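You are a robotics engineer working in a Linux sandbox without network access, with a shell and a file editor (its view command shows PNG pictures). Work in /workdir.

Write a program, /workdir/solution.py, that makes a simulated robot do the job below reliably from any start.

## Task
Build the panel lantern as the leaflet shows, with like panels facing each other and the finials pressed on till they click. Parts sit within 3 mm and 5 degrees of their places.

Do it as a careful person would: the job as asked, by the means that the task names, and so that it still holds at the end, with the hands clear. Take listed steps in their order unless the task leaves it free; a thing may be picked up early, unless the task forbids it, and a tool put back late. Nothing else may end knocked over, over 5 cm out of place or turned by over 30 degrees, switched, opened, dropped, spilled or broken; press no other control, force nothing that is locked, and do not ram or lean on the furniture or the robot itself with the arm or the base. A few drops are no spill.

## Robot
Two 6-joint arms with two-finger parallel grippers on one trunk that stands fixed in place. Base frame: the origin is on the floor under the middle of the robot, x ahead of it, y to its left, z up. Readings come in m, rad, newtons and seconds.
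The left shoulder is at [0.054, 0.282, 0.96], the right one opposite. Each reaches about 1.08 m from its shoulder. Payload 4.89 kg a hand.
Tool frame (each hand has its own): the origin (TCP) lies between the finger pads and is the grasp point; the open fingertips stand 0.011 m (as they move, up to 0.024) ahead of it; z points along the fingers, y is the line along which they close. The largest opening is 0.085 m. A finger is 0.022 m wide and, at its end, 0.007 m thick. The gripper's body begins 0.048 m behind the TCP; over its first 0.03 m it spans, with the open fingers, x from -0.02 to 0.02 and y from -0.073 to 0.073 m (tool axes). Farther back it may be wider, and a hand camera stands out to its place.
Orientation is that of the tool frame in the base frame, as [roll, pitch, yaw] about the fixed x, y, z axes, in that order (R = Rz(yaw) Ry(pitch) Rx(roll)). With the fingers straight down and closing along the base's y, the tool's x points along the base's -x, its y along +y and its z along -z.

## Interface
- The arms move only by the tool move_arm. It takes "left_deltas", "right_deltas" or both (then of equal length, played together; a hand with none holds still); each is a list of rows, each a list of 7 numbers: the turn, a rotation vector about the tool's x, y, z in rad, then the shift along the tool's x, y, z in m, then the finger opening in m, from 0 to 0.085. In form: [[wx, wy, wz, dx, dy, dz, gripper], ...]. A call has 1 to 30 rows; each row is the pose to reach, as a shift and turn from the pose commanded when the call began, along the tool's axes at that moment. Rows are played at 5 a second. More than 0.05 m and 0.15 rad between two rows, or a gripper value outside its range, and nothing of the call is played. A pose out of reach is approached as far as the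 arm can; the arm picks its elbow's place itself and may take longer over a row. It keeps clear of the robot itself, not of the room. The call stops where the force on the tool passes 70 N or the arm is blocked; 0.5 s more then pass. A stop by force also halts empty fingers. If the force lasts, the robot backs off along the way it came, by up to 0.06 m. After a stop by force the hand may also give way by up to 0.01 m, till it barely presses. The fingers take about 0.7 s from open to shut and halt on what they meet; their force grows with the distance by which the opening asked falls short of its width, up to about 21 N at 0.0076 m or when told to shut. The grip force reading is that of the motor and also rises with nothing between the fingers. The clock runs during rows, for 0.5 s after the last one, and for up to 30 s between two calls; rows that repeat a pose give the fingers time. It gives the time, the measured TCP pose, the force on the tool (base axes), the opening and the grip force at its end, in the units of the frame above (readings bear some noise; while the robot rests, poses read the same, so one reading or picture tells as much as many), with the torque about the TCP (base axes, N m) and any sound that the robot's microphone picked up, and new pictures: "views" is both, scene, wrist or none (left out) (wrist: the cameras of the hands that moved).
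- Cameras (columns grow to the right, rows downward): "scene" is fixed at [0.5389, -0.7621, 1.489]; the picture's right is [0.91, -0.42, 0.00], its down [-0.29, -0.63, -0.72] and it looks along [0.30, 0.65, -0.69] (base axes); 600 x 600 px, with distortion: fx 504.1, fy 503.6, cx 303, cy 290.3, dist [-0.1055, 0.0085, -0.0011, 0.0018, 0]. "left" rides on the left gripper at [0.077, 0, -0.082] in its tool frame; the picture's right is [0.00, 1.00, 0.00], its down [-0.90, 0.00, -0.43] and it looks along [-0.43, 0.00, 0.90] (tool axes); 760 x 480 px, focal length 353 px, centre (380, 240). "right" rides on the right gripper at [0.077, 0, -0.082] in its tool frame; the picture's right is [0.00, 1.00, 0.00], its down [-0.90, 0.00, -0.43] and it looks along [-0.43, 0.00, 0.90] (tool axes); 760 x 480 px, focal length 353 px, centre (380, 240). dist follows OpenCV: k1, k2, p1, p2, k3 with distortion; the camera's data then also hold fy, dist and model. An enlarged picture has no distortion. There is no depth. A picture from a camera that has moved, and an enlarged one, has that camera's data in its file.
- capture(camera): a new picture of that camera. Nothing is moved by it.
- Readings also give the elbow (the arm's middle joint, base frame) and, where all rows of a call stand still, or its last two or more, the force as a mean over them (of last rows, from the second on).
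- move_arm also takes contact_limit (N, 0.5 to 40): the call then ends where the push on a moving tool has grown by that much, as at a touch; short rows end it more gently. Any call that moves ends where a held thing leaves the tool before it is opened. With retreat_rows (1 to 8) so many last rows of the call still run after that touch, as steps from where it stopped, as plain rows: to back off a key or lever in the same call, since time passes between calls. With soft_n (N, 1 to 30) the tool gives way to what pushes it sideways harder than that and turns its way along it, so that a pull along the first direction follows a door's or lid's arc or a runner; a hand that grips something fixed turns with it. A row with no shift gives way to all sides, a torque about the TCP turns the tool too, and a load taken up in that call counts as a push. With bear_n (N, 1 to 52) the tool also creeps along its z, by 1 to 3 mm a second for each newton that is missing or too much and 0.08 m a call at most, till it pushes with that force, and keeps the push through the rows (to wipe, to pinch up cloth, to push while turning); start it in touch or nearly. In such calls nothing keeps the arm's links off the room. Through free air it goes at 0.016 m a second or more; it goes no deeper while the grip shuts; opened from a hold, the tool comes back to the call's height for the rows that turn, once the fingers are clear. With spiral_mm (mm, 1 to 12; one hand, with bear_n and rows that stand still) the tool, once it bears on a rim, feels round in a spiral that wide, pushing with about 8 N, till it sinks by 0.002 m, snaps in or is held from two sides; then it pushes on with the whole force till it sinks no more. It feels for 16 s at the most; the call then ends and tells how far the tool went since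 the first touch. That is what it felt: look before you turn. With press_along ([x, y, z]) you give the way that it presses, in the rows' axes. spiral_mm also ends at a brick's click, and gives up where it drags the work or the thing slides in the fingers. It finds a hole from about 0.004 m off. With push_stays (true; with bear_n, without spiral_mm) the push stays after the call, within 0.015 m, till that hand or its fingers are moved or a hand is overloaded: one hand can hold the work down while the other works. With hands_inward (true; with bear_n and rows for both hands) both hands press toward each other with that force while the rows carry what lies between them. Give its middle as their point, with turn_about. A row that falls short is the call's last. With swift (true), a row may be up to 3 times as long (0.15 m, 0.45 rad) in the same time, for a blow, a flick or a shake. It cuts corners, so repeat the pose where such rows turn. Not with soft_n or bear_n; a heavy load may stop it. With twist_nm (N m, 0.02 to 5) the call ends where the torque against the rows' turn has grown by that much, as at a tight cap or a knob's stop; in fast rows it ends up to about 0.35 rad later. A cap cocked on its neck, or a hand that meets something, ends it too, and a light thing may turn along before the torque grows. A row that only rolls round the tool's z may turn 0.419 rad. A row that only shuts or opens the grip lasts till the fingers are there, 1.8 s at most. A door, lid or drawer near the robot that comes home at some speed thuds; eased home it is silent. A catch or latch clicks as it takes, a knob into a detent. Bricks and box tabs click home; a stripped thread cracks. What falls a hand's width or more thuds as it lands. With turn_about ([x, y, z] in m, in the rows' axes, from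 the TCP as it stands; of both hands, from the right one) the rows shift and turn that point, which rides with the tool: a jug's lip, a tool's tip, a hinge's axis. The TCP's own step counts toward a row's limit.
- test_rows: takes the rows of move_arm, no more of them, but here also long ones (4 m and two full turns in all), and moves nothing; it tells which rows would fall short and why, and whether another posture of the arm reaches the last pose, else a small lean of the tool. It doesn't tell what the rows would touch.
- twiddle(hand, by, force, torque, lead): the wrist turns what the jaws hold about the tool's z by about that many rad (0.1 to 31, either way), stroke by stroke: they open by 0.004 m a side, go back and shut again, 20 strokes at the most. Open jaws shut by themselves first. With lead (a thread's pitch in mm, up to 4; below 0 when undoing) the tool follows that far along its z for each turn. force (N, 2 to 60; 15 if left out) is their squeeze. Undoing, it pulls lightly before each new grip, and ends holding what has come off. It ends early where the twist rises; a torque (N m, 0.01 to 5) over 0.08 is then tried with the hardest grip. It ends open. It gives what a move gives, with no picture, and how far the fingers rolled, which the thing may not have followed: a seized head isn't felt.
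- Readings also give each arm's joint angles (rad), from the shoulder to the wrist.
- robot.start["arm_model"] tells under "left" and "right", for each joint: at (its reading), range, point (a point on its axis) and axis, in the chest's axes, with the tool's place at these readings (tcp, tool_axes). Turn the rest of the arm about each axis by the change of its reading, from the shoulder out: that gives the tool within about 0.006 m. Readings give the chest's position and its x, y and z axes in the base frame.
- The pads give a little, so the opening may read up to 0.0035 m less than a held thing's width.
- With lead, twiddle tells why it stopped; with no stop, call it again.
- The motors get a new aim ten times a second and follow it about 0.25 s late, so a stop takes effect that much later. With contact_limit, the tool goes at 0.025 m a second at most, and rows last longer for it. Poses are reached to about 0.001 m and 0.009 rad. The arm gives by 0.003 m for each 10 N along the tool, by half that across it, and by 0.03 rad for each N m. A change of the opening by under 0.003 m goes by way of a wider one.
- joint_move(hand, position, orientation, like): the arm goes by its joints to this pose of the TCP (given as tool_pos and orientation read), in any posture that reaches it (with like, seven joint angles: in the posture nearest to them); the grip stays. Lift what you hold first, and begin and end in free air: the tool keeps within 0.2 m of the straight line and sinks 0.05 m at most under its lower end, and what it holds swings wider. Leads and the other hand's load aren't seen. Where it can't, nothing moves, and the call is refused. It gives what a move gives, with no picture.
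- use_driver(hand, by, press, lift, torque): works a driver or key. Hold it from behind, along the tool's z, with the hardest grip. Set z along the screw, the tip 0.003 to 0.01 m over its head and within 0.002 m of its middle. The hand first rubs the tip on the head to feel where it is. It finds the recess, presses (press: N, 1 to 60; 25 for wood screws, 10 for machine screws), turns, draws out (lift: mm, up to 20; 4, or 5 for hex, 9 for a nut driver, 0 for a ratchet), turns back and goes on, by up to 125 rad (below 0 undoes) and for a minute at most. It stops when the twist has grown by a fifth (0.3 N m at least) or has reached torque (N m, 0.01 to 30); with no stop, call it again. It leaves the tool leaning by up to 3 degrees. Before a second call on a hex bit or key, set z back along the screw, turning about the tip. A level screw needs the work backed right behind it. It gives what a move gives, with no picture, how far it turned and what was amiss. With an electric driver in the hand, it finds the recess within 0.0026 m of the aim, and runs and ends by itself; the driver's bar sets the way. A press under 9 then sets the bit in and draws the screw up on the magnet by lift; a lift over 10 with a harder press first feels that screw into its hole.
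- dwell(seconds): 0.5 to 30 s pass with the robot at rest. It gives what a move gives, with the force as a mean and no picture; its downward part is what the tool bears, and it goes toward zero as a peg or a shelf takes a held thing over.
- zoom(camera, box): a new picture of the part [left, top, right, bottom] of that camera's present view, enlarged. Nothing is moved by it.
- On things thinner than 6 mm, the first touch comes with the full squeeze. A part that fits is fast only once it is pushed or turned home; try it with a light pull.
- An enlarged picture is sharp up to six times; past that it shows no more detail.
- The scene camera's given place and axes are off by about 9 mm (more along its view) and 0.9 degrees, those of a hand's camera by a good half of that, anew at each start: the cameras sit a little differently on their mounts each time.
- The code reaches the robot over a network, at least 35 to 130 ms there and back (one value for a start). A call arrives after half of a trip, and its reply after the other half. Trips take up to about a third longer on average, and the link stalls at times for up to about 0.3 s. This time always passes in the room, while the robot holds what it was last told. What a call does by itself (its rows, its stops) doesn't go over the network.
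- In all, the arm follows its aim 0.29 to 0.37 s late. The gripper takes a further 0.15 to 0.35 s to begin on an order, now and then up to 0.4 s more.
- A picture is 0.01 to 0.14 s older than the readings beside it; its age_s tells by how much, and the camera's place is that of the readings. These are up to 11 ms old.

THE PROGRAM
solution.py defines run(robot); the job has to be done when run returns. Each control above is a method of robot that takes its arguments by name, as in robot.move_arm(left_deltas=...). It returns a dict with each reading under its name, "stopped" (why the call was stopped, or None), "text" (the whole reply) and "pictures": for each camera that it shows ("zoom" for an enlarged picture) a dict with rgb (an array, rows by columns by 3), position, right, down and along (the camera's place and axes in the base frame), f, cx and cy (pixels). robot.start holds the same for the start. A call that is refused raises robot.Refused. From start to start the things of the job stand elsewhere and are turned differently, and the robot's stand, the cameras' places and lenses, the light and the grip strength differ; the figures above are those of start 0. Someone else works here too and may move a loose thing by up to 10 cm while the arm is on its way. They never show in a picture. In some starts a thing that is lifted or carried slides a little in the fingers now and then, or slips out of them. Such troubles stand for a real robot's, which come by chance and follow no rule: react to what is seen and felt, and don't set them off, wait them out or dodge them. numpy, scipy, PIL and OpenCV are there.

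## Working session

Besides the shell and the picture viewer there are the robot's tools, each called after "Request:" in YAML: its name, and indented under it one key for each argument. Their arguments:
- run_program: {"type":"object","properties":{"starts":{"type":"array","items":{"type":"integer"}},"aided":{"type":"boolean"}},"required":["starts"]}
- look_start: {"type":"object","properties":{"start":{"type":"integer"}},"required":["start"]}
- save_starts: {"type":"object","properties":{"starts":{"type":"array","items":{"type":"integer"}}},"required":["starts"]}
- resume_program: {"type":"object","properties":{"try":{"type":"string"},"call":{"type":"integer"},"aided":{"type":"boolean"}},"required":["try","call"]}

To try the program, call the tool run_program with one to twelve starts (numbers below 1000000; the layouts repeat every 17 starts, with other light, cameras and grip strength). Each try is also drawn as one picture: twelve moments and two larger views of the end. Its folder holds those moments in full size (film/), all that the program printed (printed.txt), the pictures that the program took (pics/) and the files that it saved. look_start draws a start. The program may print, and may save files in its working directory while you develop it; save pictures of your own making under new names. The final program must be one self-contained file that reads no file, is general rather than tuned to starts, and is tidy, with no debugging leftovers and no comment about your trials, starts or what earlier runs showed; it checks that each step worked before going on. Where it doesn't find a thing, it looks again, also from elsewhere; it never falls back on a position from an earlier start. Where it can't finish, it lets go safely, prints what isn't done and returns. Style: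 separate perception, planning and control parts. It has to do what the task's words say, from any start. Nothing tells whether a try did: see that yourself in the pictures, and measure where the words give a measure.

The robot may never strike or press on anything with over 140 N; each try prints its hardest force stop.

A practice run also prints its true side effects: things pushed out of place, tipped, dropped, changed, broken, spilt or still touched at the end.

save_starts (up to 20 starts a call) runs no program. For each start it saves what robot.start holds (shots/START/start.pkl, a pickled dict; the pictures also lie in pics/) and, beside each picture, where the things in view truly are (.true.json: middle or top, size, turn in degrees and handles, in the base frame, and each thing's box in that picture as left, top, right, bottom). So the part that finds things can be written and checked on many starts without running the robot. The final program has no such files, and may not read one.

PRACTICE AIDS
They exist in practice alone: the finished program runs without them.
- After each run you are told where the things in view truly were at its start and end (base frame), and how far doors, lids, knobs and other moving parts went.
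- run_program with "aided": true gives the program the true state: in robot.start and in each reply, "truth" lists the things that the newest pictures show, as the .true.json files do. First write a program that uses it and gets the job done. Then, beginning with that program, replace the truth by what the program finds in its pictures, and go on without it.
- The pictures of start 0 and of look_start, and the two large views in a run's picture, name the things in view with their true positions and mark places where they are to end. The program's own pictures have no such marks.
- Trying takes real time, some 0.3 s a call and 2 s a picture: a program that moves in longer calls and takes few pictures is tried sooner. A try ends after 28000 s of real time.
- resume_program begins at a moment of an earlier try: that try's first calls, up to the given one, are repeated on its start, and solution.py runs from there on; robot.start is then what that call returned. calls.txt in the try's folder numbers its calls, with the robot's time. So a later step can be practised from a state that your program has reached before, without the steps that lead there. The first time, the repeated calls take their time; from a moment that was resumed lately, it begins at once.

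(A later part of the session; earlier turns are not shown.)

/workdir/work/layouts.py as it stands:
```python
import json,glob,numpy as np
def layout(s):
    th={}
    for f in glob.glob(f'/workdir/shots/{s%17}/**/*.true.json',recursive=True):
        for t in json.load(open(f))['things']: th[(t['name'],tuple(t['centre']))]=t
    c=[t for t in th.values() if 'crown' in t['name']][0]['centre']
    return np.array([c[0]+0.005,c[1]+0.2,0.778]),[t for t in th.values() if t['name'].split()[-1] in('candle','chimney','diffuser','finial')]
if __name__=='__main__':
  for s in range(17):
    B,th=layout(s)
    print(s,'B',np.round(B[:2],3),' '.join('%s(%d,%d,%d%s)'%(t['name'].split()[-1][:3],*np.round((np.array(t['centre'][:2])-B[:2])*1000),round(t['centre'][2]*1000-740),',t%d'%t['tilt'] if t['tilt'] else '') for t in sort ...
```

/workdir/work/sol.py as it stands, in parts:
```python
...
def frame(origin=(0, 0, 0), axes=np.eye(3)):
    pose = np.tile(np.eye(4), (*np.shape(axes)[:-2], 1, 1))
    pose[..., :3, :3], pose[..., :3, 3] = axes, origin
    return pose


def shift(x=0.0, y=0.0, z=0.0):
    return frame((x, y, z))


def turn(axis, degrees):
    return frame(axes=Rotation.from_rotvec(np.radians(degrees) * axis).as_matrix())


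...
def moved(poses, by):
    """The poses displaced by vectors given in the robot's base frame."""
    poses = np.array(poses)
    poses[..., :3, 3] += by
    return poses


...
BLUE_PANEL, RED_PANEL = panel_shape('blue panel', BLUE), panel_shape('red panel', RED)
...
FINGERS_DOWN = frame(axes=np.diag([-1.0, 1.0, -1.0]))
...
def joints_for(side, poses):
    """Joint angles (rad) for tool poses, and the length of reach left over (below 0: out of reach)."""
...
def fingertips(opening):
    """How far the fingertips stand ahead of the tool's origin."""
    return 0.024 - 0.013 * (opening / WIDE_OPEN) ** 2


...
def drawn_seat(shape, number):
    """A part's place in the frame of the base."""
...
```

View /workdir/start0/pics/000_scene.png

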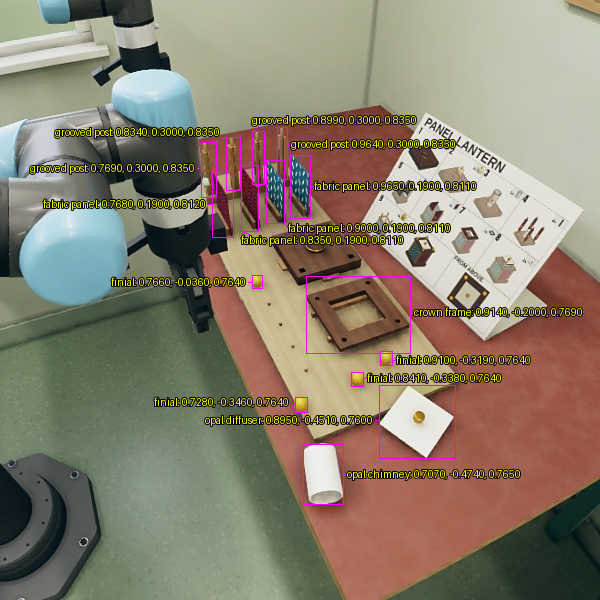

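```bash
cd /workdir/work; cat e11.py e12.py e13.py e14.py; cat mont.py; cat t_det.py; ls /workdir/runs; python3 layouts.py
```

```text
def run(robot):
    log=[]
    L=Arm3(robot,'left',log); R=Arm3(robot,'right',log)
    np.set_printoptions(suppress=True)
    try: go(robot,L,R)
    finally: pickle.dump(log,open('log.pkl','wb'))
B=np.array([0.918,-0.001,0.778])
def go(robot,L,R):
    R.travel([0.7,-0.25,1.1],Ry(-20)@DOWN)
    L.aim(B+0.14*UP,Rz(-25)@Ry(-20)@DOWN,0.2); L.cap('before')
    T=Ry(-60)@DOWN; c=B+[0.058,0,0.119]; off=-0.018*T[:,2]-0.011*T[:,0]
    L.travel(c+off+0.05*UP,T,g=0); L.by(-0.02*UP)
    L.go(c+off-0.003*UP,step=0.002,contact_limit=3); L.by(0.05*UP)
    L.aim(B+0.14*UP,Rz(-25)@Ry(-20)@DOWN,0.2,g=0.085); L.cap('after')
    L.aim(B+0.14*UP,Rz(-55)@Ry(-50)@DOWN,0.3); L.zoom(B+0.14*UP,2,'after')
    K=np.array([0.914,-0.2,0.774]); T=Rx(40)@Rz(90)@DOWN
    g=K+[-0.0585,0,-0.005]-0.008*T[:,2]
    R.travel(g+0.1*UP,T,g=0.05); R.by(-0.07*UP); R.cap('pre'); R.go(g,step=0.005,contact_limit=3); R.grip(0); R.cap('grip')
    top=R.R.T@(K-R.p)
    R.by(0.02*UP,step=0.005); R.cap('lift'); R.by(0.16*UP)
    R.go(B+0.175*UP-T@top,T); R.cap('hover'); L.zoom(B+0.14*UP,2,'hover')
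    R.go(B+0.155*UP-R.R@top,step=0.01); R.cap('hover'); L.zoom(B+0.14*UP,2,'hover')
    R.go(B+0.128*UP-R.R@top,step=0.002,contact_limit=3); R.cap('down'); L.zoom(B+0.14*UP,2,'down')
def run(robot):
    log=[]
    L=Arm3(robot,'left',log); R=Arm3(robot,'right',log)
    np.set_printoptions(suppress=True)
    try: go(robot,L,R)
    finally: pickle.dump(log,open('log.pkl','wb'))
B=np.array([0.9185,0,0.778])
def go(robot,L,R):
    L.aim(B+0.14*UP,Rz(-55)@Ry(-50)@DOWN,0.3,g=0.085); L.zoom(B+0.14*UP,2,'before')
    K=np.array([0.914,-0.2,0.774]); T=Rx(40)@Rz(90)@DOWN
    g=K+[-0.0585,0,-0.004]-0.008*T[:,2]
    R.travel(g+0.25*UP,T,g=0.05); R.by(-0.22*UP); R.go(g,step=0.005,contact_limit=3); R.grip(0)
    top=R.R.T@(K-R.p)
    R.by(0.02*UP,step=0.005); R.by(0.16*UP)
    R.go(B+0.175*UP-T@top,T)
    R.go(B+0.156*UP-R.R@top,step=0.01); L.zoom(B+0.14*UP,2,'hover')
    R.go(B+0.128*UP-R.R@top,step=0.002,contact_limit=4); L.zoom(B+0.14*UP,2,'down')
    R.grip(0.05); R.by(0.06*UP); L.zoom(B+0.14*UP,2,'released')
    # diffuser
    D=np.array([0.953,-0.425,0.763]); O=Rx(11)@Rz(-20)
    R.aim(D+0.2*UP,Ry(-30)@DOWN,0.15,g=0.06)
    R.aim(D,Rz(-15)@Ry(-55)@DOWN,0.2); R.zoom(D,2,'diff')
    G=Ry(-35)@DOWN; T=O@G; k=D+0.007*O[:,2]; g=k+O@np.array([-0.004,0,0.017])
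    R.travel(g+0.05*O[:,2],T,g=0.04); R.cap('pre'); R.go(g,step=0.005,contact_limit=3); R.grip(0); R.cap('grip')
    kk=R.R.T@(k-R.p); kk[1]=0
    R.by(0.03*UP,step=0.01); R.by([-0.05,0,0.2]); R.go(B+0.2*UP-G@kk,G); L.zoom(B+0.17*UP,2,'diffh'); R.cap('diffh')
    R.go(B+0.16*UP-R.R@kk); R.go(B+0.135*UP-R.R@kk,step=0.002,contact_limit=3); L.zoom(B+0.14*UP,2,'diffdown'); R.grip(0.04); R.by(0.05*UP); L.zoom(B+0.14*UP,2,'diffdone')
    for F,s in (([0.792,-0.182,0.752],(1,-1)),([0.701,-0.124,0.74],(-1,-1))):
        T=Ry(-45)@DOWN; F=np.array(F); g=F+[-0.008,0,0.026]
        R.travel(g+0.22*UP,T,g=0.04); R.by(-0.19*UP); R.cap('fin'); R.go(g,step=0.005,contact_limit=3); R.grip(0); R.cap('fingrip')
        b=R.R.T@(F-R.p); b[1]=0
        R.by(0.2*UP); P=B+[0.058*s[0],0.058*s[1],0.13]
        R.go(P+0.03*UP-R.R@b); R.go(P+0.014*UP-R.R@b,step=0.01); R.cap('finh')
        R.go(P-0.001*UP-R.R@b,step=0.0015,contact_limit=3); L.zoom(P,4,'fin3')
        R.go(P-0.004*UP-R.R@b,step=0.0015,contact_limit=10); print(R.last['text'][-300:])
        R.go(P-0.008*UP-R.R@b,step=0.0015,contact_limit=25); L.zoom(P,4,'fin25')
        R.grip(0.04); R.by(0.05*UP); L.zoom(P,4,'findone')
def run(robot):
    log=[]
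    L=Arm3(robot,'left',log); R=Arm3(robot,'right',log)
    np.set_printoptions(suppress=True)
    import io,contextlib
    try:
        with contextlib.redirect_stdout(io.StringIO()): go(robot,L,R,log)
    finally: pickle.dump(log,open('log.pkl','wb'))
def go(robot,L,R,log):
    T=Ry(8)@DOWN
    L.travel(np.array([0.68,0.22,1.17])-T@CAMP,T,g=0.085); R.travel(np.array([0.68,-0.33,1.17])-T@CAMP,T,g=0.085); L.cap('over'); R.cap('over')
    things={(t['name'],round(t['centre'][0],2),round(t['centre'][1],2)):t for l in log for t in l[5]}
    c=[t for t in things.values() if 'crown' in t['name']][0]['centre']; B=np.array([c[0]+0.005,c[1]+0.2,0.778])
    for A,s,O in ((R,-1,L),(L,1,R)):
        O.travel([0.5,-s*0.5,1.1],DOWN)
        for yaw,tilt,d in ((-10,0,0.3),(35,22,0.27),(-30,30,0.4),(-75,8,0.29)):
            try: A.aim(B+[0,-0.04,0],Rz(s*yaw)@Ry(-tilt)@DOWN,d); A.cap('cal')
            except RuntimeError: pass
        for t in things.values():
            p=np.array(t['centre'])
            if t['name'].split()[-1] in('candle','chimney','diffuser','finial') and (p[1]>-0.05)==(s>0):
                for yaw,tilt in ((-35,12),(30,15)):
                    try: A.aim(p,Rz(s*yaw)@Ry(-tilt)@DOWN,0.31); A.zoom(p,2.5,t['name'])
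                    except RuntimeError: pass
def run(robot):
    np.set_printoptions(suppress=True,precision=2)
    L=Arm3(robot,'left',[]); T=Ry(-45)@DOWN
    p=np.array([0.70,0.52,0.80]); 
    L.play([(L.cp,L.cR)],g=0.0,quiet=True)
    L.travel(p+0.1*UP,T); L.go(p,quiet=True)
    r=L.go(p-0.06*UP,step=0.002,contact_limit=2,quiet=True); z=L.p[2]; print('touch',L.p,r['stopped'],r['left_wrist_force']); print(sorted(r))
    p[2]=z+0.003
    def raw(rows,**kw):
        r=robot.move_arm(left_deltas=[[0.,0.,0.]+[float(v) for v in T.T@d]+[0.] for d in rows],views='none',**kw); return r,np.array(r['left_tool_pos'])
    L.go(p+0.01*UP,quiet=True); L.go(p,quiet=True); a=L.p; t=L.last['t']
    for mode in ('long','short','bear','tiny','spiral'):
      for k in range(8 if mode!='spiral' else 2):
        if mode=='long': r,b=raw([-UP*0.001*(i+1) for i in range(30)],contact_limit=1.5)
        if mode=='short': r,b=raw([-UP*0.001*(i+1) for i in range(6)],contact_limit=1.5)
        if mode=='bear': r,b=raw([0*UP]*(1+k),bear_n=2,press_along=[float(v) for v in T.T@-UP])
        if mode=='spiral': r,b=raw([0*UP]*(2),bear_n=2,spiral_mm=2,press_along=[float(v) for v in T.T@-UP])
        if mode=='tiny': r,b=raw([UP*0.0001*(1+k)])
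        print(mode,'%.1f'%(r['t']-t),(a-p)*1000,(b-a)*1000,r['left_wrist_force'],(r['stopped'] or '')[:90],[l for l in r['text'].split('\n') if not l.startswith(('left','right','chest','t:','stopped'))] or '')
        r,a=raw([p-b+0.003*UP,p-b]); t=r['t']
import sys,pickle,cv2,numpy as np
def mont(ims,out,cols=2,scale=1):
    H=max(i.shape[0] for i in ims); W=max(i.shape[1] for i in ims)
    ims=[cv2.copyMakeBorder(i,0,H-i.shape[0],0,W-i.shape[1],0) for i in ims]
    while len(ims)%cols: ims.append(np.zeros_like(ims[0]))
    m=np.vstack([np.hstack(ims[i:i+cols]) for i in range(0,len(ims),cols)])
    if scale!=1: m=cv2.resize(m,None,fx=scale,fy=scale,interpolation=cv2.INTER_AREA)
    cv2.imwrite(out,m)
if __name__=='__main__':
    log=pickle.load(open(sys.argv[1]+'/log.pkl','rb'))
    if len(sys.argv)==2:
        for i,l in enumerate(log): print(i,l[0],end='; ')
    else:
        ims=[]
        for i in map(int,sys.argv[2:]):
            im=log[i][2]['rgb'][:,:,::-1].copy(); cv2.putText(im,f'{i} {log[i][0]}',(5,20),0,0.6,(0,0,255),2); ims.append(im)
        mont(ims,'work/m.png')
from t_cal import *
for s in (STARTS if len(sys.argv)<2 else map(int,sys.argv[1:])):
    V,base,crown=calibrated(s); B,th=layout(s); sc=S.Scene(base); sc.parts+=[S.Part(S.CROWN,crown)]+[S.Part(S.POST,base@X) for X in S.POST_RESTS]+[S.Part(S.RED_PANEL,base@X) for X in S.PANEL_RESTS]
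    C=[v for v in V if v.tag in('over','cal')]; t=time.time()
    L=S.find_leaflet(C,sc); print(s,'leaflet',None if L is None else (np.round((L.pose[:3,3]-B)*1000),round(np.degrees(np.arctan2(L.pose[1,0],L.pose[0,0])))),'%.1f'%(time.time()-t),end=' ')
    if L: sc.parts.append(L)
    for shape,n in ((S.DIFFUSER,1),(S.CHIMNEY,1),(S.CANDLE,1),(S.FINIAL,4)):
        t=time.time(); ps=S.find_parts(shape,n,C,sc)
        print('|',shape.name[:3],'%.1fs'%(time.time()-t),end=' ')
        for p in ps:
            tr=min((x for x in th if shape.name in x['name']),key=lambda x:np.linalg.norm(x['centre']-p.middle))
            print('%.1f/%d(%d)/%.2f'%(np.linalg.norm(p.middle-tr['centre']+[0,0,0.0013])*1000,S.angle_between(p.pose[:3,2],S.UP),tr['tilt'],S.fit(shape,p.pose,C,sc.things(p),0.001,2).score),end=' ')
        if len(ps)<n: print('MISSING',end=' ')
    print()
    ims=[]
    for v in C[:2]:
        im=image(v,1)
        for p in sc.parts: draw(im,v,p.shape,p.pose,sc.things(p))
        ims.append(im)
    mont(ims,'d%d.png'%s)
002_start14
003_start0
004_start0
005_start11
006_start11
006_start3
007_start11
008_start11
009_start11
010_start11
011_start11
012_start11
013_start102
013_start103
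013_start104
013_start106
013_start108
013_start109
013_start110
013_start111
013_start112
013_start114
013_start117
013_start118
014_start11
015_start11
0 B [0.919 0.   ] can(-214,177,27,t25) fin(-191,-346,24) fin(-153,-36,24) fin(-78,-338,24) fin(-9,-319,24) chi(-212,-474,25,t90) dif(-24,-451,20,t7)
1 B [0.869 0.   ] can(-214,-78,27,t25) fin(-108,50,24) fin(-131,-255,24) fin(-143,67,24) fin(150,-271,10,t89) chi(-187,-307,49) dif(-124,-403,25)
2 B [0.869 0.   ] can(-136,83,33) fin(-223,233,12) fin(-228,10,12) fin(-241,-377,12) fin(-99,-362,24) chi(-231,-428,25,t90) dif(53,-368,25)
3 B [0.869 0.05 ] can(-221,64,21) fin(-184,-4,24) fin(-185,-56,24) fin(-181,-338,24) fin(-136,-312,24) chi(-223,-230,37) dif(22,-370,25)
4 B [ 0.869 -0.1  ] can(-232,-329,21) fin(-160,-48,24) fin(-137,-317,24) fin(-151,77,24) fin(-189,-107,24) chi(-120,-436,37) dif(27,-352,25)
5 B [0.869 0.1  ] can(-191,-279,33) fin(-54,136,24) fin(-218,-397,12) fin(-220,-157,12) fin(-65,-425,12) chi(-44,-364,49) dif(63,-380,25)
6 B [0.869 0.   ] can(-211,-192,28,t30) fin(-213,-339,12) fin(-161,108,24) fin(-139,38,24) fin(-193,-437,12) chi(-143,-88,49) dif(-18,-400,25)
7 B [0.869 0.   ] can(-227,234,21) fin(138,-107,12) fin(-231,-82,12) fin(-151,27,24) fin(-223,-31,12) chi(-145,-141,49) dif(25,-446,21,t8)
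8 B [0.869 0.1  ] can(-168,87,33) fin(107,-57,12) fin(-127,-85,24) fin(8,-303,24) fin(-15,-406,24) chi(-190,-103,49) dif(-142,-382,25)
9 B [ 0.869 -0.1  ] can(-229,296,21) fin(-216,-67,10,t89) fin(-104,-442,12) fin(-141,56,24) fin(-137,-22,24) chi(-134,-105,49) dif(68,-414,25,t12)
10 B [0.869 0.   ] can(-190,-248,33) fin(-245,39,12) fin(-125,-282,24) fin(-166,-107,24) fin(87,-313,24) chi(-226,-184,43,t15) dif(-5,-444,21,t8)
11 B [0.919 0.   ] can(-191,165,33) fin(-232,-198,12) fin(-127,-182,24) fin(-218,-124,12) fin(-190,-41,24) chi(-136,-402,49) dif(34,-425,23,t11)
12 B [0.869 0.   ] can(-231,30,21) fin(-136,-142,24) fin(-56,130,24) fin(-228,-70,12) fin(-214,-292,10,t87) chi(-223,-436,26,t90) dif(9,-406,25)
13 B [ 0.869 -0.05 ] can(-223,-2,21) fin(-60,112,24) fin(-169,-402,24) fin(-142,-448,12) fin(-106,-82,24) chi(-181,-334,49) dif(-2,-442,21,t8)
14 B [0.869 0.05 ] can(-127,-236,33) fin(-152,-405,24) fin(-113,-100,24) fin(-206,-91,12) fin(119,-224,12) chi(-194,-349,49) dif(-38,-362,25)
15 B [0.869 0.05 ] can(-146,93,33) fin(-20,114,24) fin(53,-351,24) fin(-117,-337,24) fin(-176,-76,24) chi(-159,-485,26,t90) dif(-37,-423,23,t12)
16 B [0.869 0.1  ] can(-216,-221,27,t23) fin(-228,-157,12) fin(-127,16,24) fin(-189,42,24) fin(-211,-303,12) chi(-50,-442,42,t15) dif(-166,-395,25)
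```

```bash
cd /workdir/work; cat e8.py; cat e10.py; tail -n 60 /workdir/runs/012_*/printed.txt | cut -c1-260
```

```text
def run(robot):
    log=[]
    L=Arm3(robot,'left',log); R=Arm3(robot,'right',log); L.g=0.025
    np.set_printoptions(suppress=True)
    try: go(robot,L,R)
    finally: pickle.dump(log,open('log.pkl','wb'))
B=np.array([0.9185,0,0.778])
def tip_to(L,target,tip,**kw):
    return L.go(target-L.R@tip,**kw)
def panel(L,R,X,th,gy,side,lean,drop,look):
    T=Rx(-th)@Rz(-90)@DOWN; C=np.array([X,0.19,0.871]); off=np.array([0,gy,-0.001])-0.012*T[:,2]
    L.travel(C+off-0.05*T[:,2],T,g=0.025); L.go(C+off,step=0.02); L.grip(0)
    bot=L.R.T@(C-0.119*UP-L.p); bot[1]=0
    L.by(0.025*UP,step=0.01); L.by([-0.02*(X>0.95),0,0.02]); L.by(0.125*UP)
    turn=Rz(90) if side[1] else np.eye(3)
    T=turn@T; M=B+0.058*np.array(side)+0.12*UP
    u=turn@np.array([0,-1.,0]); nrm=np.cross(UP,u)
    def G(tilt,ln): return Ry(-ln)@Rot.from_rotvec(np.radians(tilt)*nrm).as_matrix()
    g=G(5,lean+3*(lean>0))
    L.travel(M+0.035*UP-g@T@bot,g@T)
    L.go(M+0.008*UP-0.0015*u-g@T@bot,g@T,hold=1)
    for k in range(6):
        o=nrm*[0,0,.7,-.7,1.4,-1.4][k]/1000
        tip_to(L,M+0.007*UP-0.0015*u+o,bot)
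        r=tip_to(L,M-0.0015*u+o,bot,step=0.001,contact_limit=1.5)
        if not r['stopped']: break
    for k in range(6):
        o=nrm*[0,0,.7,-.7,1.4,-1.4][k]/1000
        tip_to(L,M-0.002*UP+0.0015*u+o,bot)
        r=tip_to(L,M-0.009*UP+0.0015*u+o,bot,step=0.001,contact_limit=1.5)
        if not r['stopped']: break
    R.zoom(M+0.01*UP,2.2,'second')
    g=G(0,lean+1*(lean>0))
    L.go(M-0.02*UP-g@T@bot+[-0.1*np.radians(lean),0,0],g@T,step=0.004,contact_limit=4)
    g=G(0,lean)
    L.go(M-0.05*UP-g@T@bot+[-0.08*np.radians(lean),0,0],g@T,step=0.005,contact_limit=4)
    L.go(M-(0.121-drop)*UP-g@T@bot+[-(0.01+drop)*np.radians(lean),0,0],g@T,step=0.005,contact_limit=4); R.cap('down')
    L.grip(0.02); L.by(-0.04*L.cR[:,2]+0.01*UP); L.by([-0.03,0,0.05]); R.cap('done')
def go(robot,L,R):
    panel(L,R,0.965,55,0,[0,1,0],0,0,0)
    panel(L,R,0.835,72,0.02,[1,0,0],1.5,0.022,0)
    panel(L,R,0.768,45,0,[-1,0,0],0,0,0)
    L.travel([0.7,0.3,1.05],Ry(-30)@DOWN,g=0.085)
    # crown
    K=np.array([0.914,-0.2,0.774]); T=Ry(-30)@DOWN
    R.aim(K,Ry(-10)@DOWN,0.2); R.cap('crown')
    R.aim(K,Rz(20)@Ry(-60)@DOWN,0.28); R.zoom(K,2,'crown')
def run(robot):
    log=[]
    L=Arm3(robot,'left',log); R=Arm3(robot,'right',log); L.g=0.025
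    np.set_printoptions(suppress=True)
    try: go(robot,L,R)
    finally: pickle.dump(log,open('log.pkl','wb'))
B=np.array([0.9185,0,0.778])
def tip_to(L,target,tip,**kw):
    return L.go(target-L.R@tip,**kw)
def panel(L,R,X,th,gy,side,lean,drop,look):
    T=Rx(-th)@Rz(-90)@DOWN; C=np.array([X,0.19,0.871]); off=np.array([0,gy,-0.001])-0.012*T[:,2]
    L.travel(C+off-0.05*T[:,2]+0.15*UP,T,g=0.025); L.by(-0.15*UP); L.go(C+off,step=0.02); L.grip(0)
    bot=L.R.T@(C-0.119*UP-L.p); bot[1]=0
    L.by(0.025*UP,step=0.01); L.by([-0.02*(X>0.95),0,0.02]); L.by(0.125*UP)
    turn=Rz(90) if side[1] else np.eye(3)
    T=turn@T; M=B+0.058*np.array(side)+0.12*UP
    u=turn@np.array([0,-1.,0])*(-1 if lean else 1); nrm=np.cross(UP,u)
    def G(tilt,ln): return Ry(-ln)@Rot.from_rotvec(np.radians(tilt)*nrm).as_matrix()
    g=G(5,lean+3*(lean>0))
    L.travel(M+0.028*UP-g@T@bot,g@T)
    L.go(M+0.008*UP-0.0015*u-g@T@bot,g@T,hold=1)
    for k in range(6):
        o=nrm*[0,0,.7,-.7,1.4,-1.4][k]/1000
        tip_to(L,M+0.007*UP-0.0015*u+o,bot)
        r=tip_to(L,M-0.0015*u+o,bot,step=0.001,contact_limit=1.5)
        if not r['stopped']: break
    for k in range(6):
        o=nrm*[0,0,.7,-.7,1.4,-1.4][k]/1000
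        tip_to(L,M-0.002*UP+0.0015*u+o,bot)
        r=tip_to(L,M-0.009*UP+0.0015*u+o,bot,step=0.001,contact_limit=1.5)
        if not r['stopped']: break
    R.zoom(M+0.01*UP,2.2,'second')
    g=G(0,lean+1*(lean>0))
    L.go(M-0.02*UP-g@T@bot+[-0.1*np.radians(lean),0,0],g@T,step=0.004,contact_limit=4)
    g=G(0,lean)
    L.go(M-0.05*UP-g@T@bot+[-0.08*np.radians(lean),0,0],g@T,step=0.005,contact_limit=4)
    L.go(M-(0.121-drop)*UP-g@T@bot+[-(0.01+drop)*np.radians(lean),0,0],g@T,step=0.005,contact_limit=4); R.cap('down')
    L.grip(0.02); L.by(-0.04*L.cR[:,2]+0.01*UP); L.by([-0.03,0,0.05]); R.cap('done')
def go(robot,L,R):
    panel(L,R,0.835,74,0.025,[1,0,0],1.5,0.026,0)
    panel(L,R,0.768,45,0,[-1,0,0],0,0,0)
    L.travel([0.7,0.3,1.05],Ry(-30)@DOWN,g=0.085)
    # crown
    K=np.array([0.914,-0.2,0.774]); T=Ry(-30)@DOWN
252.2 r [ 0.8555 -0.205   0.7962] e [-0.2  0.8 -0.7] [-0.06  0.21  0.06] F [0.5, -0.1, -0.8] T [-0.05, 0.03, 0.02] w 0.0331 sl 0.129  
254.0 r [ 0.8554 -0.2048  0.9561] e [ 0.7 -0.2 -0.5] [-0.06  0.21  0.17] F [0.3, 0.5, -0.6] T [-0.02, 0.07, 0.02] w 0.0331 sl 0.104  
256.0 r [ 0.8599 -0.0045  0.9558] e [-0.4 -0.1  0.3] [-0.01 -0.07  0.1 ] F [-0.1, 0.9, -1.0] T [-0.03, 0.09, -0.02] w 0.0331 sl 0.067  
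257.2 r [ 0.8599 -0.0046  0.9367] e [-0.3  0.   0.3] [0.11 0.03 0.24] F [-0.5, -0.8, -1.6] T [0.0, 0.07, 0.0] w 0.0331 sl 0.071  
260.9 r [ 0.8599 -0.0048  0.9088] e [-0.3 -0.4  2.1] [-0.01 -0.07  0.16] F [0.0, 0.3, 2.1] T [-0.05, 0.05, 0.03] w 0.0331 sl 0.076  
262.5 r [ 0.8599 -0.0048  0.9091] e [-0.4 -0.2 -0.4] [ 0.11 -0.07  0.16] F [0.0, 0.0, 0.3] T [0.0, 0.01, -0.02] w 0.0504 sl 0.076  
263.7 r [ 0.8599 -0.0048  0.9691] e [-1.1 -0.5  0.1] [-0.01 -0.16  0.09] F [-0.8, -0.3, -0.6] T [-0.01, 0.01, 0.0] w 0.0504 sl 0.064  
267.5 r [ 0.937  -0.425   1.0154] e [ 0.5 -0.2 -1.9] [ 0.18 -0.19  0.42] F [0.7, 0.0, 0.0] T [0.01, 0.01, 0.01] w 0.0604 sl 0.125  
269.7 r [ 0.87   -0.4028  0.812 ] e [-0.3 -0.1 -0.7] [ 0.08  0.09 -0.14] F [-0.7, 0.4, 0.3] T [0.02, 0.03, -0.02] w 0.0604 sl 0.260  
271.6 r [ 0.9492 -0.4378  0.8359] e [ 0.6 -0.  -0.8] [-0.14 -0.02 -0.15] F [-0.1, 0.1, -1.2] T [-0.05, 0.0, 0.01] w 0.0404 sl 0.154  
274.6 r [ 0.9492 -0.4282  0.7868] e [-0.   0.  -0.8] [-0.11 -0.01 -0.12] F [0.5, 0.2, 0.2] T [0.0, 0.01, 0.05] w 0.0404 sl 0.154  
276.2 r [ 0.9492 -0.4282  0.7867] e [-0.  -0.2 -0.6] [-0.11 -0.01 -0.12] F [0.8, -0.3, -0.1] T [-0.01, 0.01, -0.01] w 0.0181 sl 0.154  
278.0 r [ 0.9492 -0.4282  0.8167] e [ 0.7  0.  -0.9] [-0.11 -0.01 -0.12] F [-0.7, 0.1, -0.2] T [0.0, 0.0, -0.01] w 0.0181 sl 0.154  
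280.0 r [ 0.8993 -0.4282  1.0166] e [-0.3 -0.7 -1. ] [-0.11 -0.01 -0.12] F [-0.1, 0.6, -0.6] T [0.01, 0.02, 0.0] w 0.0181 sl 0.171  
283.0 r [0.9146 0.     0.9943] e [ 0.   0.3 -0.9] [ 0.26  0.11 -0.02] F [0.8, 0.7, -0.8] T [0.0, 0.04, -0.03] w 0.0181 sl 0.060  
284.2 r [ 0.9146 -0.0001  0.9543] e [-0.2  2.1  0.4] [0.22 0.09 0.22] F [0.3, -0.3, -1.7] T [0.0, 0.01, -0.03] w 0.0181 sl 0.069  
286.6 r [0.9146 0.     0.9441] e [-0.2  0.3 -0. ] [0.22 0.15 0.1 ] F [0.3, -0.1, -0.4] T [-0.01, 0.0, 0.01] w 0.0181 sl 0.071 stopped in row 8 (right hand): the force on the tool changed 
288.3 r [0.9146 0.     0.9441] e [-0.1  0.4  0.4] [0.22 0.15 0.15] F [0.3, 0.4, 0.4] T [0.0, 0.0, -0.01] w 0.0395 sl 0.071  
289.5 r [0.9146 0.     0.9941] e [-0.1  0.8 -0.2] [0.22 0.15 0.15] F [0.4, -0.2, 0.0] T [0.03, 0.01, 0.02] w 0.0395 sl 0.061  
291.9 r [ 0.784 -0.182  0.998] e [-0.1 -1.5  0.9] [ 0.15  0.14 -0.06] F [0.2, 0.1, 0.0] T [-0.02, -0.01, -0.01] w 0.0395 sl 0.283  
293.7 r [ 0.784  -0.1821  0.8084] e [1.1 0.1 1.3] [0.21 0.   0.03] F [0.3, 0.4, 0.5] T [-0.01, -0.02, 0.03] w 0.0395 sl 0.299  
296.0 r [ 0.784 -0.182  0.778] e [ 0.4 -0.3  0.1] [0.21 0.06 0.03] F [0.5, 0.1, -0.2] T [-0.01, 0.02, -0.02] w 0.0395 sl 0.295  
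297.4 r [ 0.784 -0.182  0.778] e [ 0.4 -0.3 -0. ] [0.21 0.06 0.03] F [-0.5, -0.4, 0.5] T [-0.03, 0.0, -0.01] w 0.0199 sl 0.295  
299.4 r [ 0.784 -0.182  0.978] e [-0.4 -1.   0.5] [0.21 0.06 0.03] F [0.5, -0.6, 0.2] T [-0.01, -0.03, 0.02] w 0.0199 sl 0.288  
301.4 r [ 0.9689 -0.0581  0.964 ] e [-0.2  0.7 -1.2] [0.12 0.06 0.01] F [-0.3, 0.7, 0.9] T [-0.04, -0.04, 0.01] w 0.0199 sl 0.071  
302.6 r [ 0.9689 -0.0581  0.948 ] e [ 0.4 -0.1 -0.5] [0.21 0.06 0.03] F [0.6, -0.3, -0.7] T [-0.01, -0.02, 0.01] w 0.0199 sl 0.073  
305.5 r [ 0.9689 -0.0581  0.933 ] e [0.  0.2 1.7] [ 0.21 -0.11  0.03] F [0.0, -1.2, 3.0] T [0.01, -0.02, 0.04] w 0.0199 sl 0.075  ['heard: snap']
307.1 r [ 0.9688 -0.0581  0.93  ] e [0.5 0.2 3.8] [ 0.25 -0.28  0.07] F [-0.5, 0.1, 7.2] T [-0.02, -0.06, -0.03] w 0.0199 sl 0.075  
grasp_force: 20.1
right_joint angles: [0.291, 1.056, 0.0, 0.864, 2.69, 1.773, 0.211]
right_elbow: [0.4117, -0.3078, 1.1711]
right joints allow a turn about the tool's z of: [2.793, -3.142]
chest position: [-0.0002, -0.0001, 0.96]
chest axes: [[1.0, 0.0, 0.0002], [0.0, 1.0, 0.0], [-0.0002, 0.0, 1.0]]
308.4 r [ 0.9687 -0.0581  0.926 ] e [0.4 0.1 7.5] [ 0.24 -0.57  0.07] F [0.0, -0.8, 12.0] T [-0.03, -0.1, -0.03] w 0.0199 sl 0.075  
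311.1 r [ 0.9687 -0.0581  0.926 ] e [0.3 0.1 7.5] [ 0.2  -0.63  0.03] F [-0.4, -0.3, 0.2] T [-0.02, -0.02, 0.03] w 0.0399 sl 0.075  
  resync
312.2 r [ 0.969  -0.058   0.9835] e [ 0.8  0.  -8.4] [-0.16  0.52  0.02] F [0.1, 0.0, -0.5] T [-0.01, 0.0, -0.02] w 0.0399 sl 0.069  
  resync
315.0 r [ 0.693 -0.124  0.986] e [-0.4 -0.5  2.3] [-0.06  0.14  0.03] F [-0.5, 0.6, 0.4] T [0.0, -0.01, -0.03] w 0.0399 sl 0.340  
  resync
316.8 r [ 0.6926 -0.1245  0.7983] e [-0.3  1.3  0. ] [0. 0. 0.] F [-1.0, 0.4, -0.4] T [-0.02, -0.01, -0.02] w 0.0399 sl 0.354  
319.1 r [ 0.693 -0.124  0.766] e [ 0.6  0.3 -0.3] [0. 0. 0.] F [-0.9, -1.2, 0.4] T [-0.03, 0.0, -0.02] w 0.0399 sl 0.348  
320.6 r [ 0.6932 -0.1239  0.7659] e [ 0.2  0.5 -1. ] [0.04 0.   0.04] F [-0.3, -0.1, 0.5] T [0.0, -0.05, -0.01] w 0.0194 sl 0.348  
322.5 r [ 0.6932 -0.1239  0.9659] e [-0.4  0.3 -1.5] [-0.    0.06 -0.  ] F [-0.1, -0.4, 0.0] T [0.04, 0.0, 0.02] w 0.0194 sl 0.344  
324.3 r [ 0.8529 -0.058   0.9629] e [-0.4 -0.  -0.3] [ 0.   -0.06 -0.  ] F [-0.3, 0.5, -0.6] T [0.02, 0.02, 0.06] w 0.0194 sl 0.174  
325.5 r [ 0.8529 -0.058   0.9469] e [0.1 0.2 0.2] [ 0.   -0.06 -0.  ] F [-0.2, 0.4, -0.4] T [-0.01, -0.01, -0.01] w 0.0194 sl 0.176  
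329.1 r [ 0.8529 -0.058   0.9329] e [ 0.3 -0.2 -0. ] [ 0.   -0.11  0.11] F [1.2, 0.3, 1.5] T [-0.03, -0.06, 0.01] w 0.0194 sl 0.178 stopped in row 11 (right hand): the force on the tool change ['heard: snap']
330.6 r [ 0.8529 -0.058   0.9289] e [ 0.1 -0.2  4. ] [ 0.   -0.23  0.  ] F [-0.2, 0.2, 7.2] T [-0.03, 0.0, 0.01] w 0.0194 sl 0.179  
t_grasp_force: 20.2
right_joint angles: [0.34, 0.812, 0.0, 1.349, 2.918, 1.81, 0.243]
right_elbow: [0.3484, -0.3095, 1.257]
right joints allow a turn about the tool's z of: [2.793, -3.316]
chest position: [-0.0002, -0.0001, 0.96]
chest axes: [[1.0, 0.0, 0.0002], [0.0, 1.0, 0.0], [-0.0002, 0.0, 1.0]]
332.0 r [ 0.8528 -0.058   0.9249] e [ 0.1 -0.   7.8] [ 0.13 -0.63  0.06] F [0.3, -1.0, 13.0] T [0.02, -0.09, 0.0] w 0.0194 sl 0.179  
334.0 r [ 0.8528 -0.058   0.9249] e [ 0.1 -0.   7.8] [ 0.13 -0.63  0.06] F [0.1, -0.8, -0.3] T [-0.01, 0.01, 0.0] w 0.0395 sl 0.179  
  resync
335.2 r [ 0.8529 -0.058   0.9827] e [ 0.5  0.5 -7.5] [-0.21  0.52 -0.03] F [0.1, 0.0, -0.2] T [-0.01, 0.06, -0.04] w 0.0401 sl 0.172  
  resync
```

```bash
cd /workdir; ls runs/002_start14/pics runs/003_start0/pics runs/004_start0/pics | head -80; ls *.png work/*.png 2>/dev/null | head -30
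```

```text
runs/002_start14/pics:
001_zoom.png
003_zoom.png
006_right.png
014_left.png
016_left.png
work/d102.png
work/d103.png
work/d104.png
work/d106.png
work/d108.png
work/d109.png
work/d110.png
work/d111.png
work/d112.png
work/d114.png
work/d117.png
work/d118.png
work/m.png
work/m0.png
work/m1.png
work/m2.pngls: cannot access 'runs/003_start0/pics': No such file or directory
ls: cannot access 'runs/004_start0/pics': No such file or directory
```

View /workdir/runs/002_start14/pics/003_zoom.png

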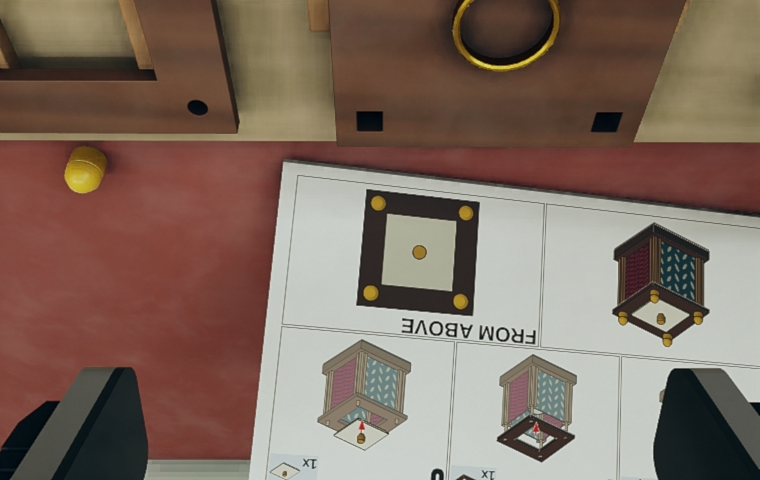

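View /workdir/runs/002_start14/pics/006_right.png

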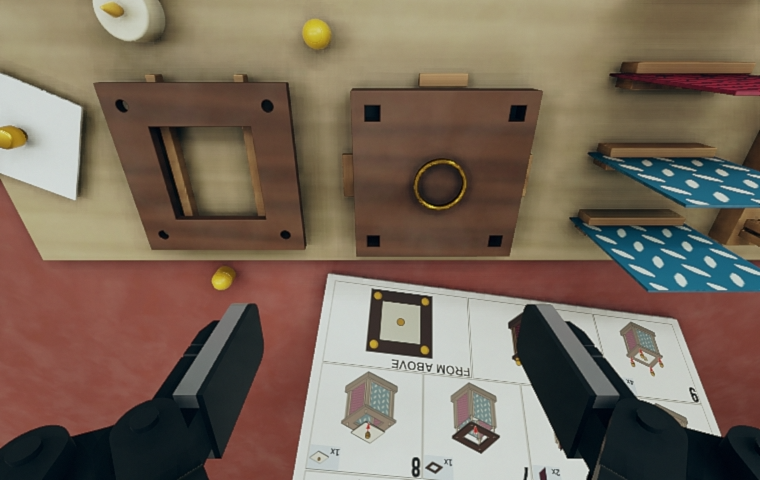

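View /workdir/runs/002_start14/pics/001_zoom.png

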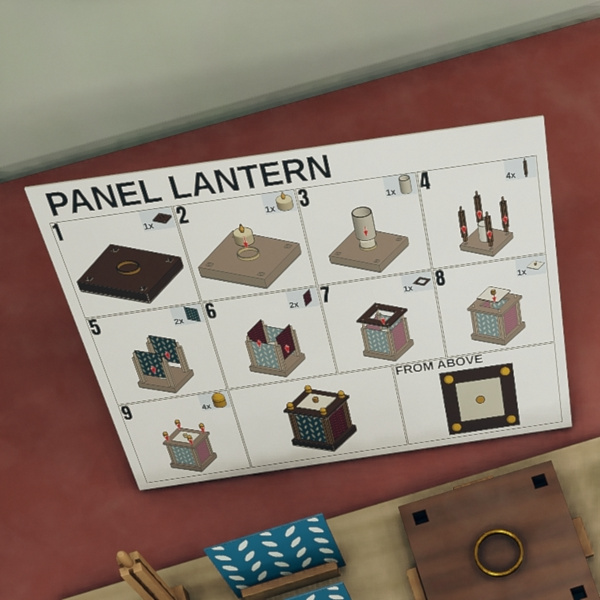

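```bash
cd /workdir/work; cat > t_far.py <<'E'
import sol as S, numpy as np
np.set_printoptions(suppress=True,precision=1,linewidth=200)
for B in ([0.9185,0,0.778],[0.9185,-0.05,0.778]):
  base=S.frame(B); home=base@S.drawn_seat(S.BLUE_PANEL,0)
  print(B)
  for tilt in (65,72,76,79,84):
    for off in (0,0.015,0.03):
      out=[]
      for lean in (0,1.5,3,4.5):
        row=[]
        for h in (0.024,0.125,0.15):
          best=-9
          for T in S.BLUE_PANEL.turns:
            for roll in (0,180):
              floor=S.PANEL_HEIGHT-0.024; ov=0.009
              height=floor+ov*np.cos(np.radians(tilt))+0.011*np.sin(np.radians(tilt))
              g=S.shift(-off)@S.shift(z=height)@S.turn(S.EY,-tilt)@S.FINGERS_DOWN@S.turn(S.UP,roll)@S.shift(z=ov-S.fingertips(0.0024))
              P=S.moved(home,h*S.UP); P[:3,:3]=S.turn(S.EY,-lean)[:3,:3]@P[:3,:3]
              best=max(best,S.joints_for('left',P@T@g)[1])
          row.append(best*1000)
        out.append(np.array(row))
      print(tilt,off,*out)
E
python3 t_far.py
```

```text
[0.9185, 0, 0.778]
65 0 [-10.8 -22.7 -27.4] [ -5.4 -17.  -21.7] [ -0.1 -11.4 -16.1] [  5.2  -5.8 -10.5]
65 0.015 [ -7.8 -20.1 -24.9] [ -2.2 -14.3 -19.1] [  3.2  -8.5 -13.3] [ 8.6 -2.9 -7.6]
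65 0.03 [ -5.1 -17.8 -22.8] [  0.6 -11.9 -16.9] [  6.2  -6.1 -11. ] [11.7 -0.3 -5.1]
72 0 [ -7.6 -15.7 -19.6] [ -3.1 -10.9 -14.7] [ 1.4 -6.1 -9.9] [ 5.7 -1.5 -5.2]
72 0.015 [ -4.4 -13.1 -17.2] [  0.3  -8.2 -12.2] [ 4.9 -3.3 -7.2] [ 9.4  1.6 -2.3]
72 0.03 [ -1.7 -11.1 -15.3] [  3.1  -6.  -10.1] [ 7.9 -0.9 -5. ] [12.5  4.1  0.1]
76 0 [ -6.8 -12.5 -15.8] [ -2.9  -8.3 -11.5] [ 1.  -4.1 -7.3] [ 4.8  0.  -3.1]
76 0.015 [ -3.4  -9.9 -13.4] [ 0.8 -5.4 -8.9] [ 4.9 -1.  -4.4] [ 8.9  3.3 -0. ]
76 0.03 [ -0.6  -7.9 -11.6] [ 3.8 -3.3 -6.9] [ 8.1  1.3 -2.3] [12.2  5.8  2.3]
79 0 [ -7.  -10.7 -13.6] [-3.5 -7.  -9.7] [-0.8 -3.2 -5.9] [-0.5 -0.5 -2.2]
79 0.015 [ -3.1  -7.8 -10.9] [-1.9 -3.8 -6.8] [-1.8 -1.8 -2.7] [-1.6 -1.6 -1.6]
79 0.03 [-2.4 -5.9 -9.2] [-2.4 -2.4 -4.8] [-2.3 -2.3 -2.3] [-2.3 -2.3 -2.3]
84 0 [-27.1 -27.1 -27.1] [-26.8 -26.8 -26.8] [-26.5 -26.5 -26.5] [-26.3 -26.3 -26.3]
84 0.015 [-28.2 -28.2 -28.2] [-28.1 -28.1 -28.1] [-27.9 -27.9 -27.9] [-27.8 -27.8 -27.8]
84 0.03 [-28.6 -28.6 -28.6] [-28.6 -28.6 -28.6] [-28.6 -28.6 -28.6] [-28.6 -28.6 -28.6]
[0.9185, -0.05, 0.778]
65 0 [-23.6 -34.  -38.4] [-18.6 -28.7 -33. ] [-13.6 -23.5 -27.8] [ -8.7 -18.3 -22.5]
65 0.015 [-19.4 -30.2 -34.7] [-14.3 -24.8 -29.2] [ -9.2 -19.4 -23.8] [ -4.2 -14.2 -18.5]
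65 0.03 [-15.5 -26.7 -31.3] [-10.2 -21.2 -25.8] [ -5.1 -15.8 -20.3] [  0.1 -10.4 -14.8]
72 0 [-21.6 -27.7 -31.1] [-17.6 -23.4 -26.7] [-13.6 -19.2 -22.4] [ -9.7 -14.9 -18.1]
72 0.015 [-16.9 -23.6 -27.1] [-12.7 -19.1 -22.6] [ -8.6 -14.7 -18.1] [ -4.6 -10.4 -13.7]
72 0.03 [-12.6 -19.9 -23.6] [ -8.3 -15.3 -18.9] [ -4.  -10.7 -14.3] [ 0.1 -6.3 -9.7]
76 0 [-22.8 -26.1 -28.8] [-19.4 -22.4 -25. ] [-16.  -18.8 -21.3] [-12.7 -15.2 -17.7]
76 0.015 [-17.4 -21.3 -24.2] [-13.8 -17.5 -20.3] [-10.3 -13.7 -16.5] [ -6.9 -10.  -12.7]
76 0.03 [-12.5 -17.2 -20.2] [ -8.7 -13.1 -16.1] [ -5.1  -9.2 -12.1] [-1.5 -5.3 -8.2]
79 0 [-25.9 -26.7 -28.8] [-23.  -23.5 -25.6] [-20.1 -20.4 -22.4] [-17.3 -17.3 -19.2]
79 0.015 [-19.5 -21.1 -23.4] [-16.4 -17.8 -20. ] [-13.4 -14.5 -16.6] [-10.5 -11.3 -13.4]
79 0.03 [-13.6 -16.1 -18.6] [-10.4 -12.6 -15. ] [ -7.3  -9.2 -11.5] [-4.2 -5.8 -8.1]
84 0 [-42.1 -37.7 -38.4] [-39.9 -35.3 -36. ] [-37.8 -33.  -33.7] [-35.6 -30.7 -31.3]
84 0.015 [-32.2 -28.7 -29.6] [-30.  -26.3 -27.2] [-27.9 -23.9 -24.8] [-25.8 -21.6 -22.4]
84 0.03 [-24.6 -24.6 -24.6] [-24.2 -24.2 -24.2] [-23.7 -23.7 -23.7] [-23.3 -23.3 -23.3]
```

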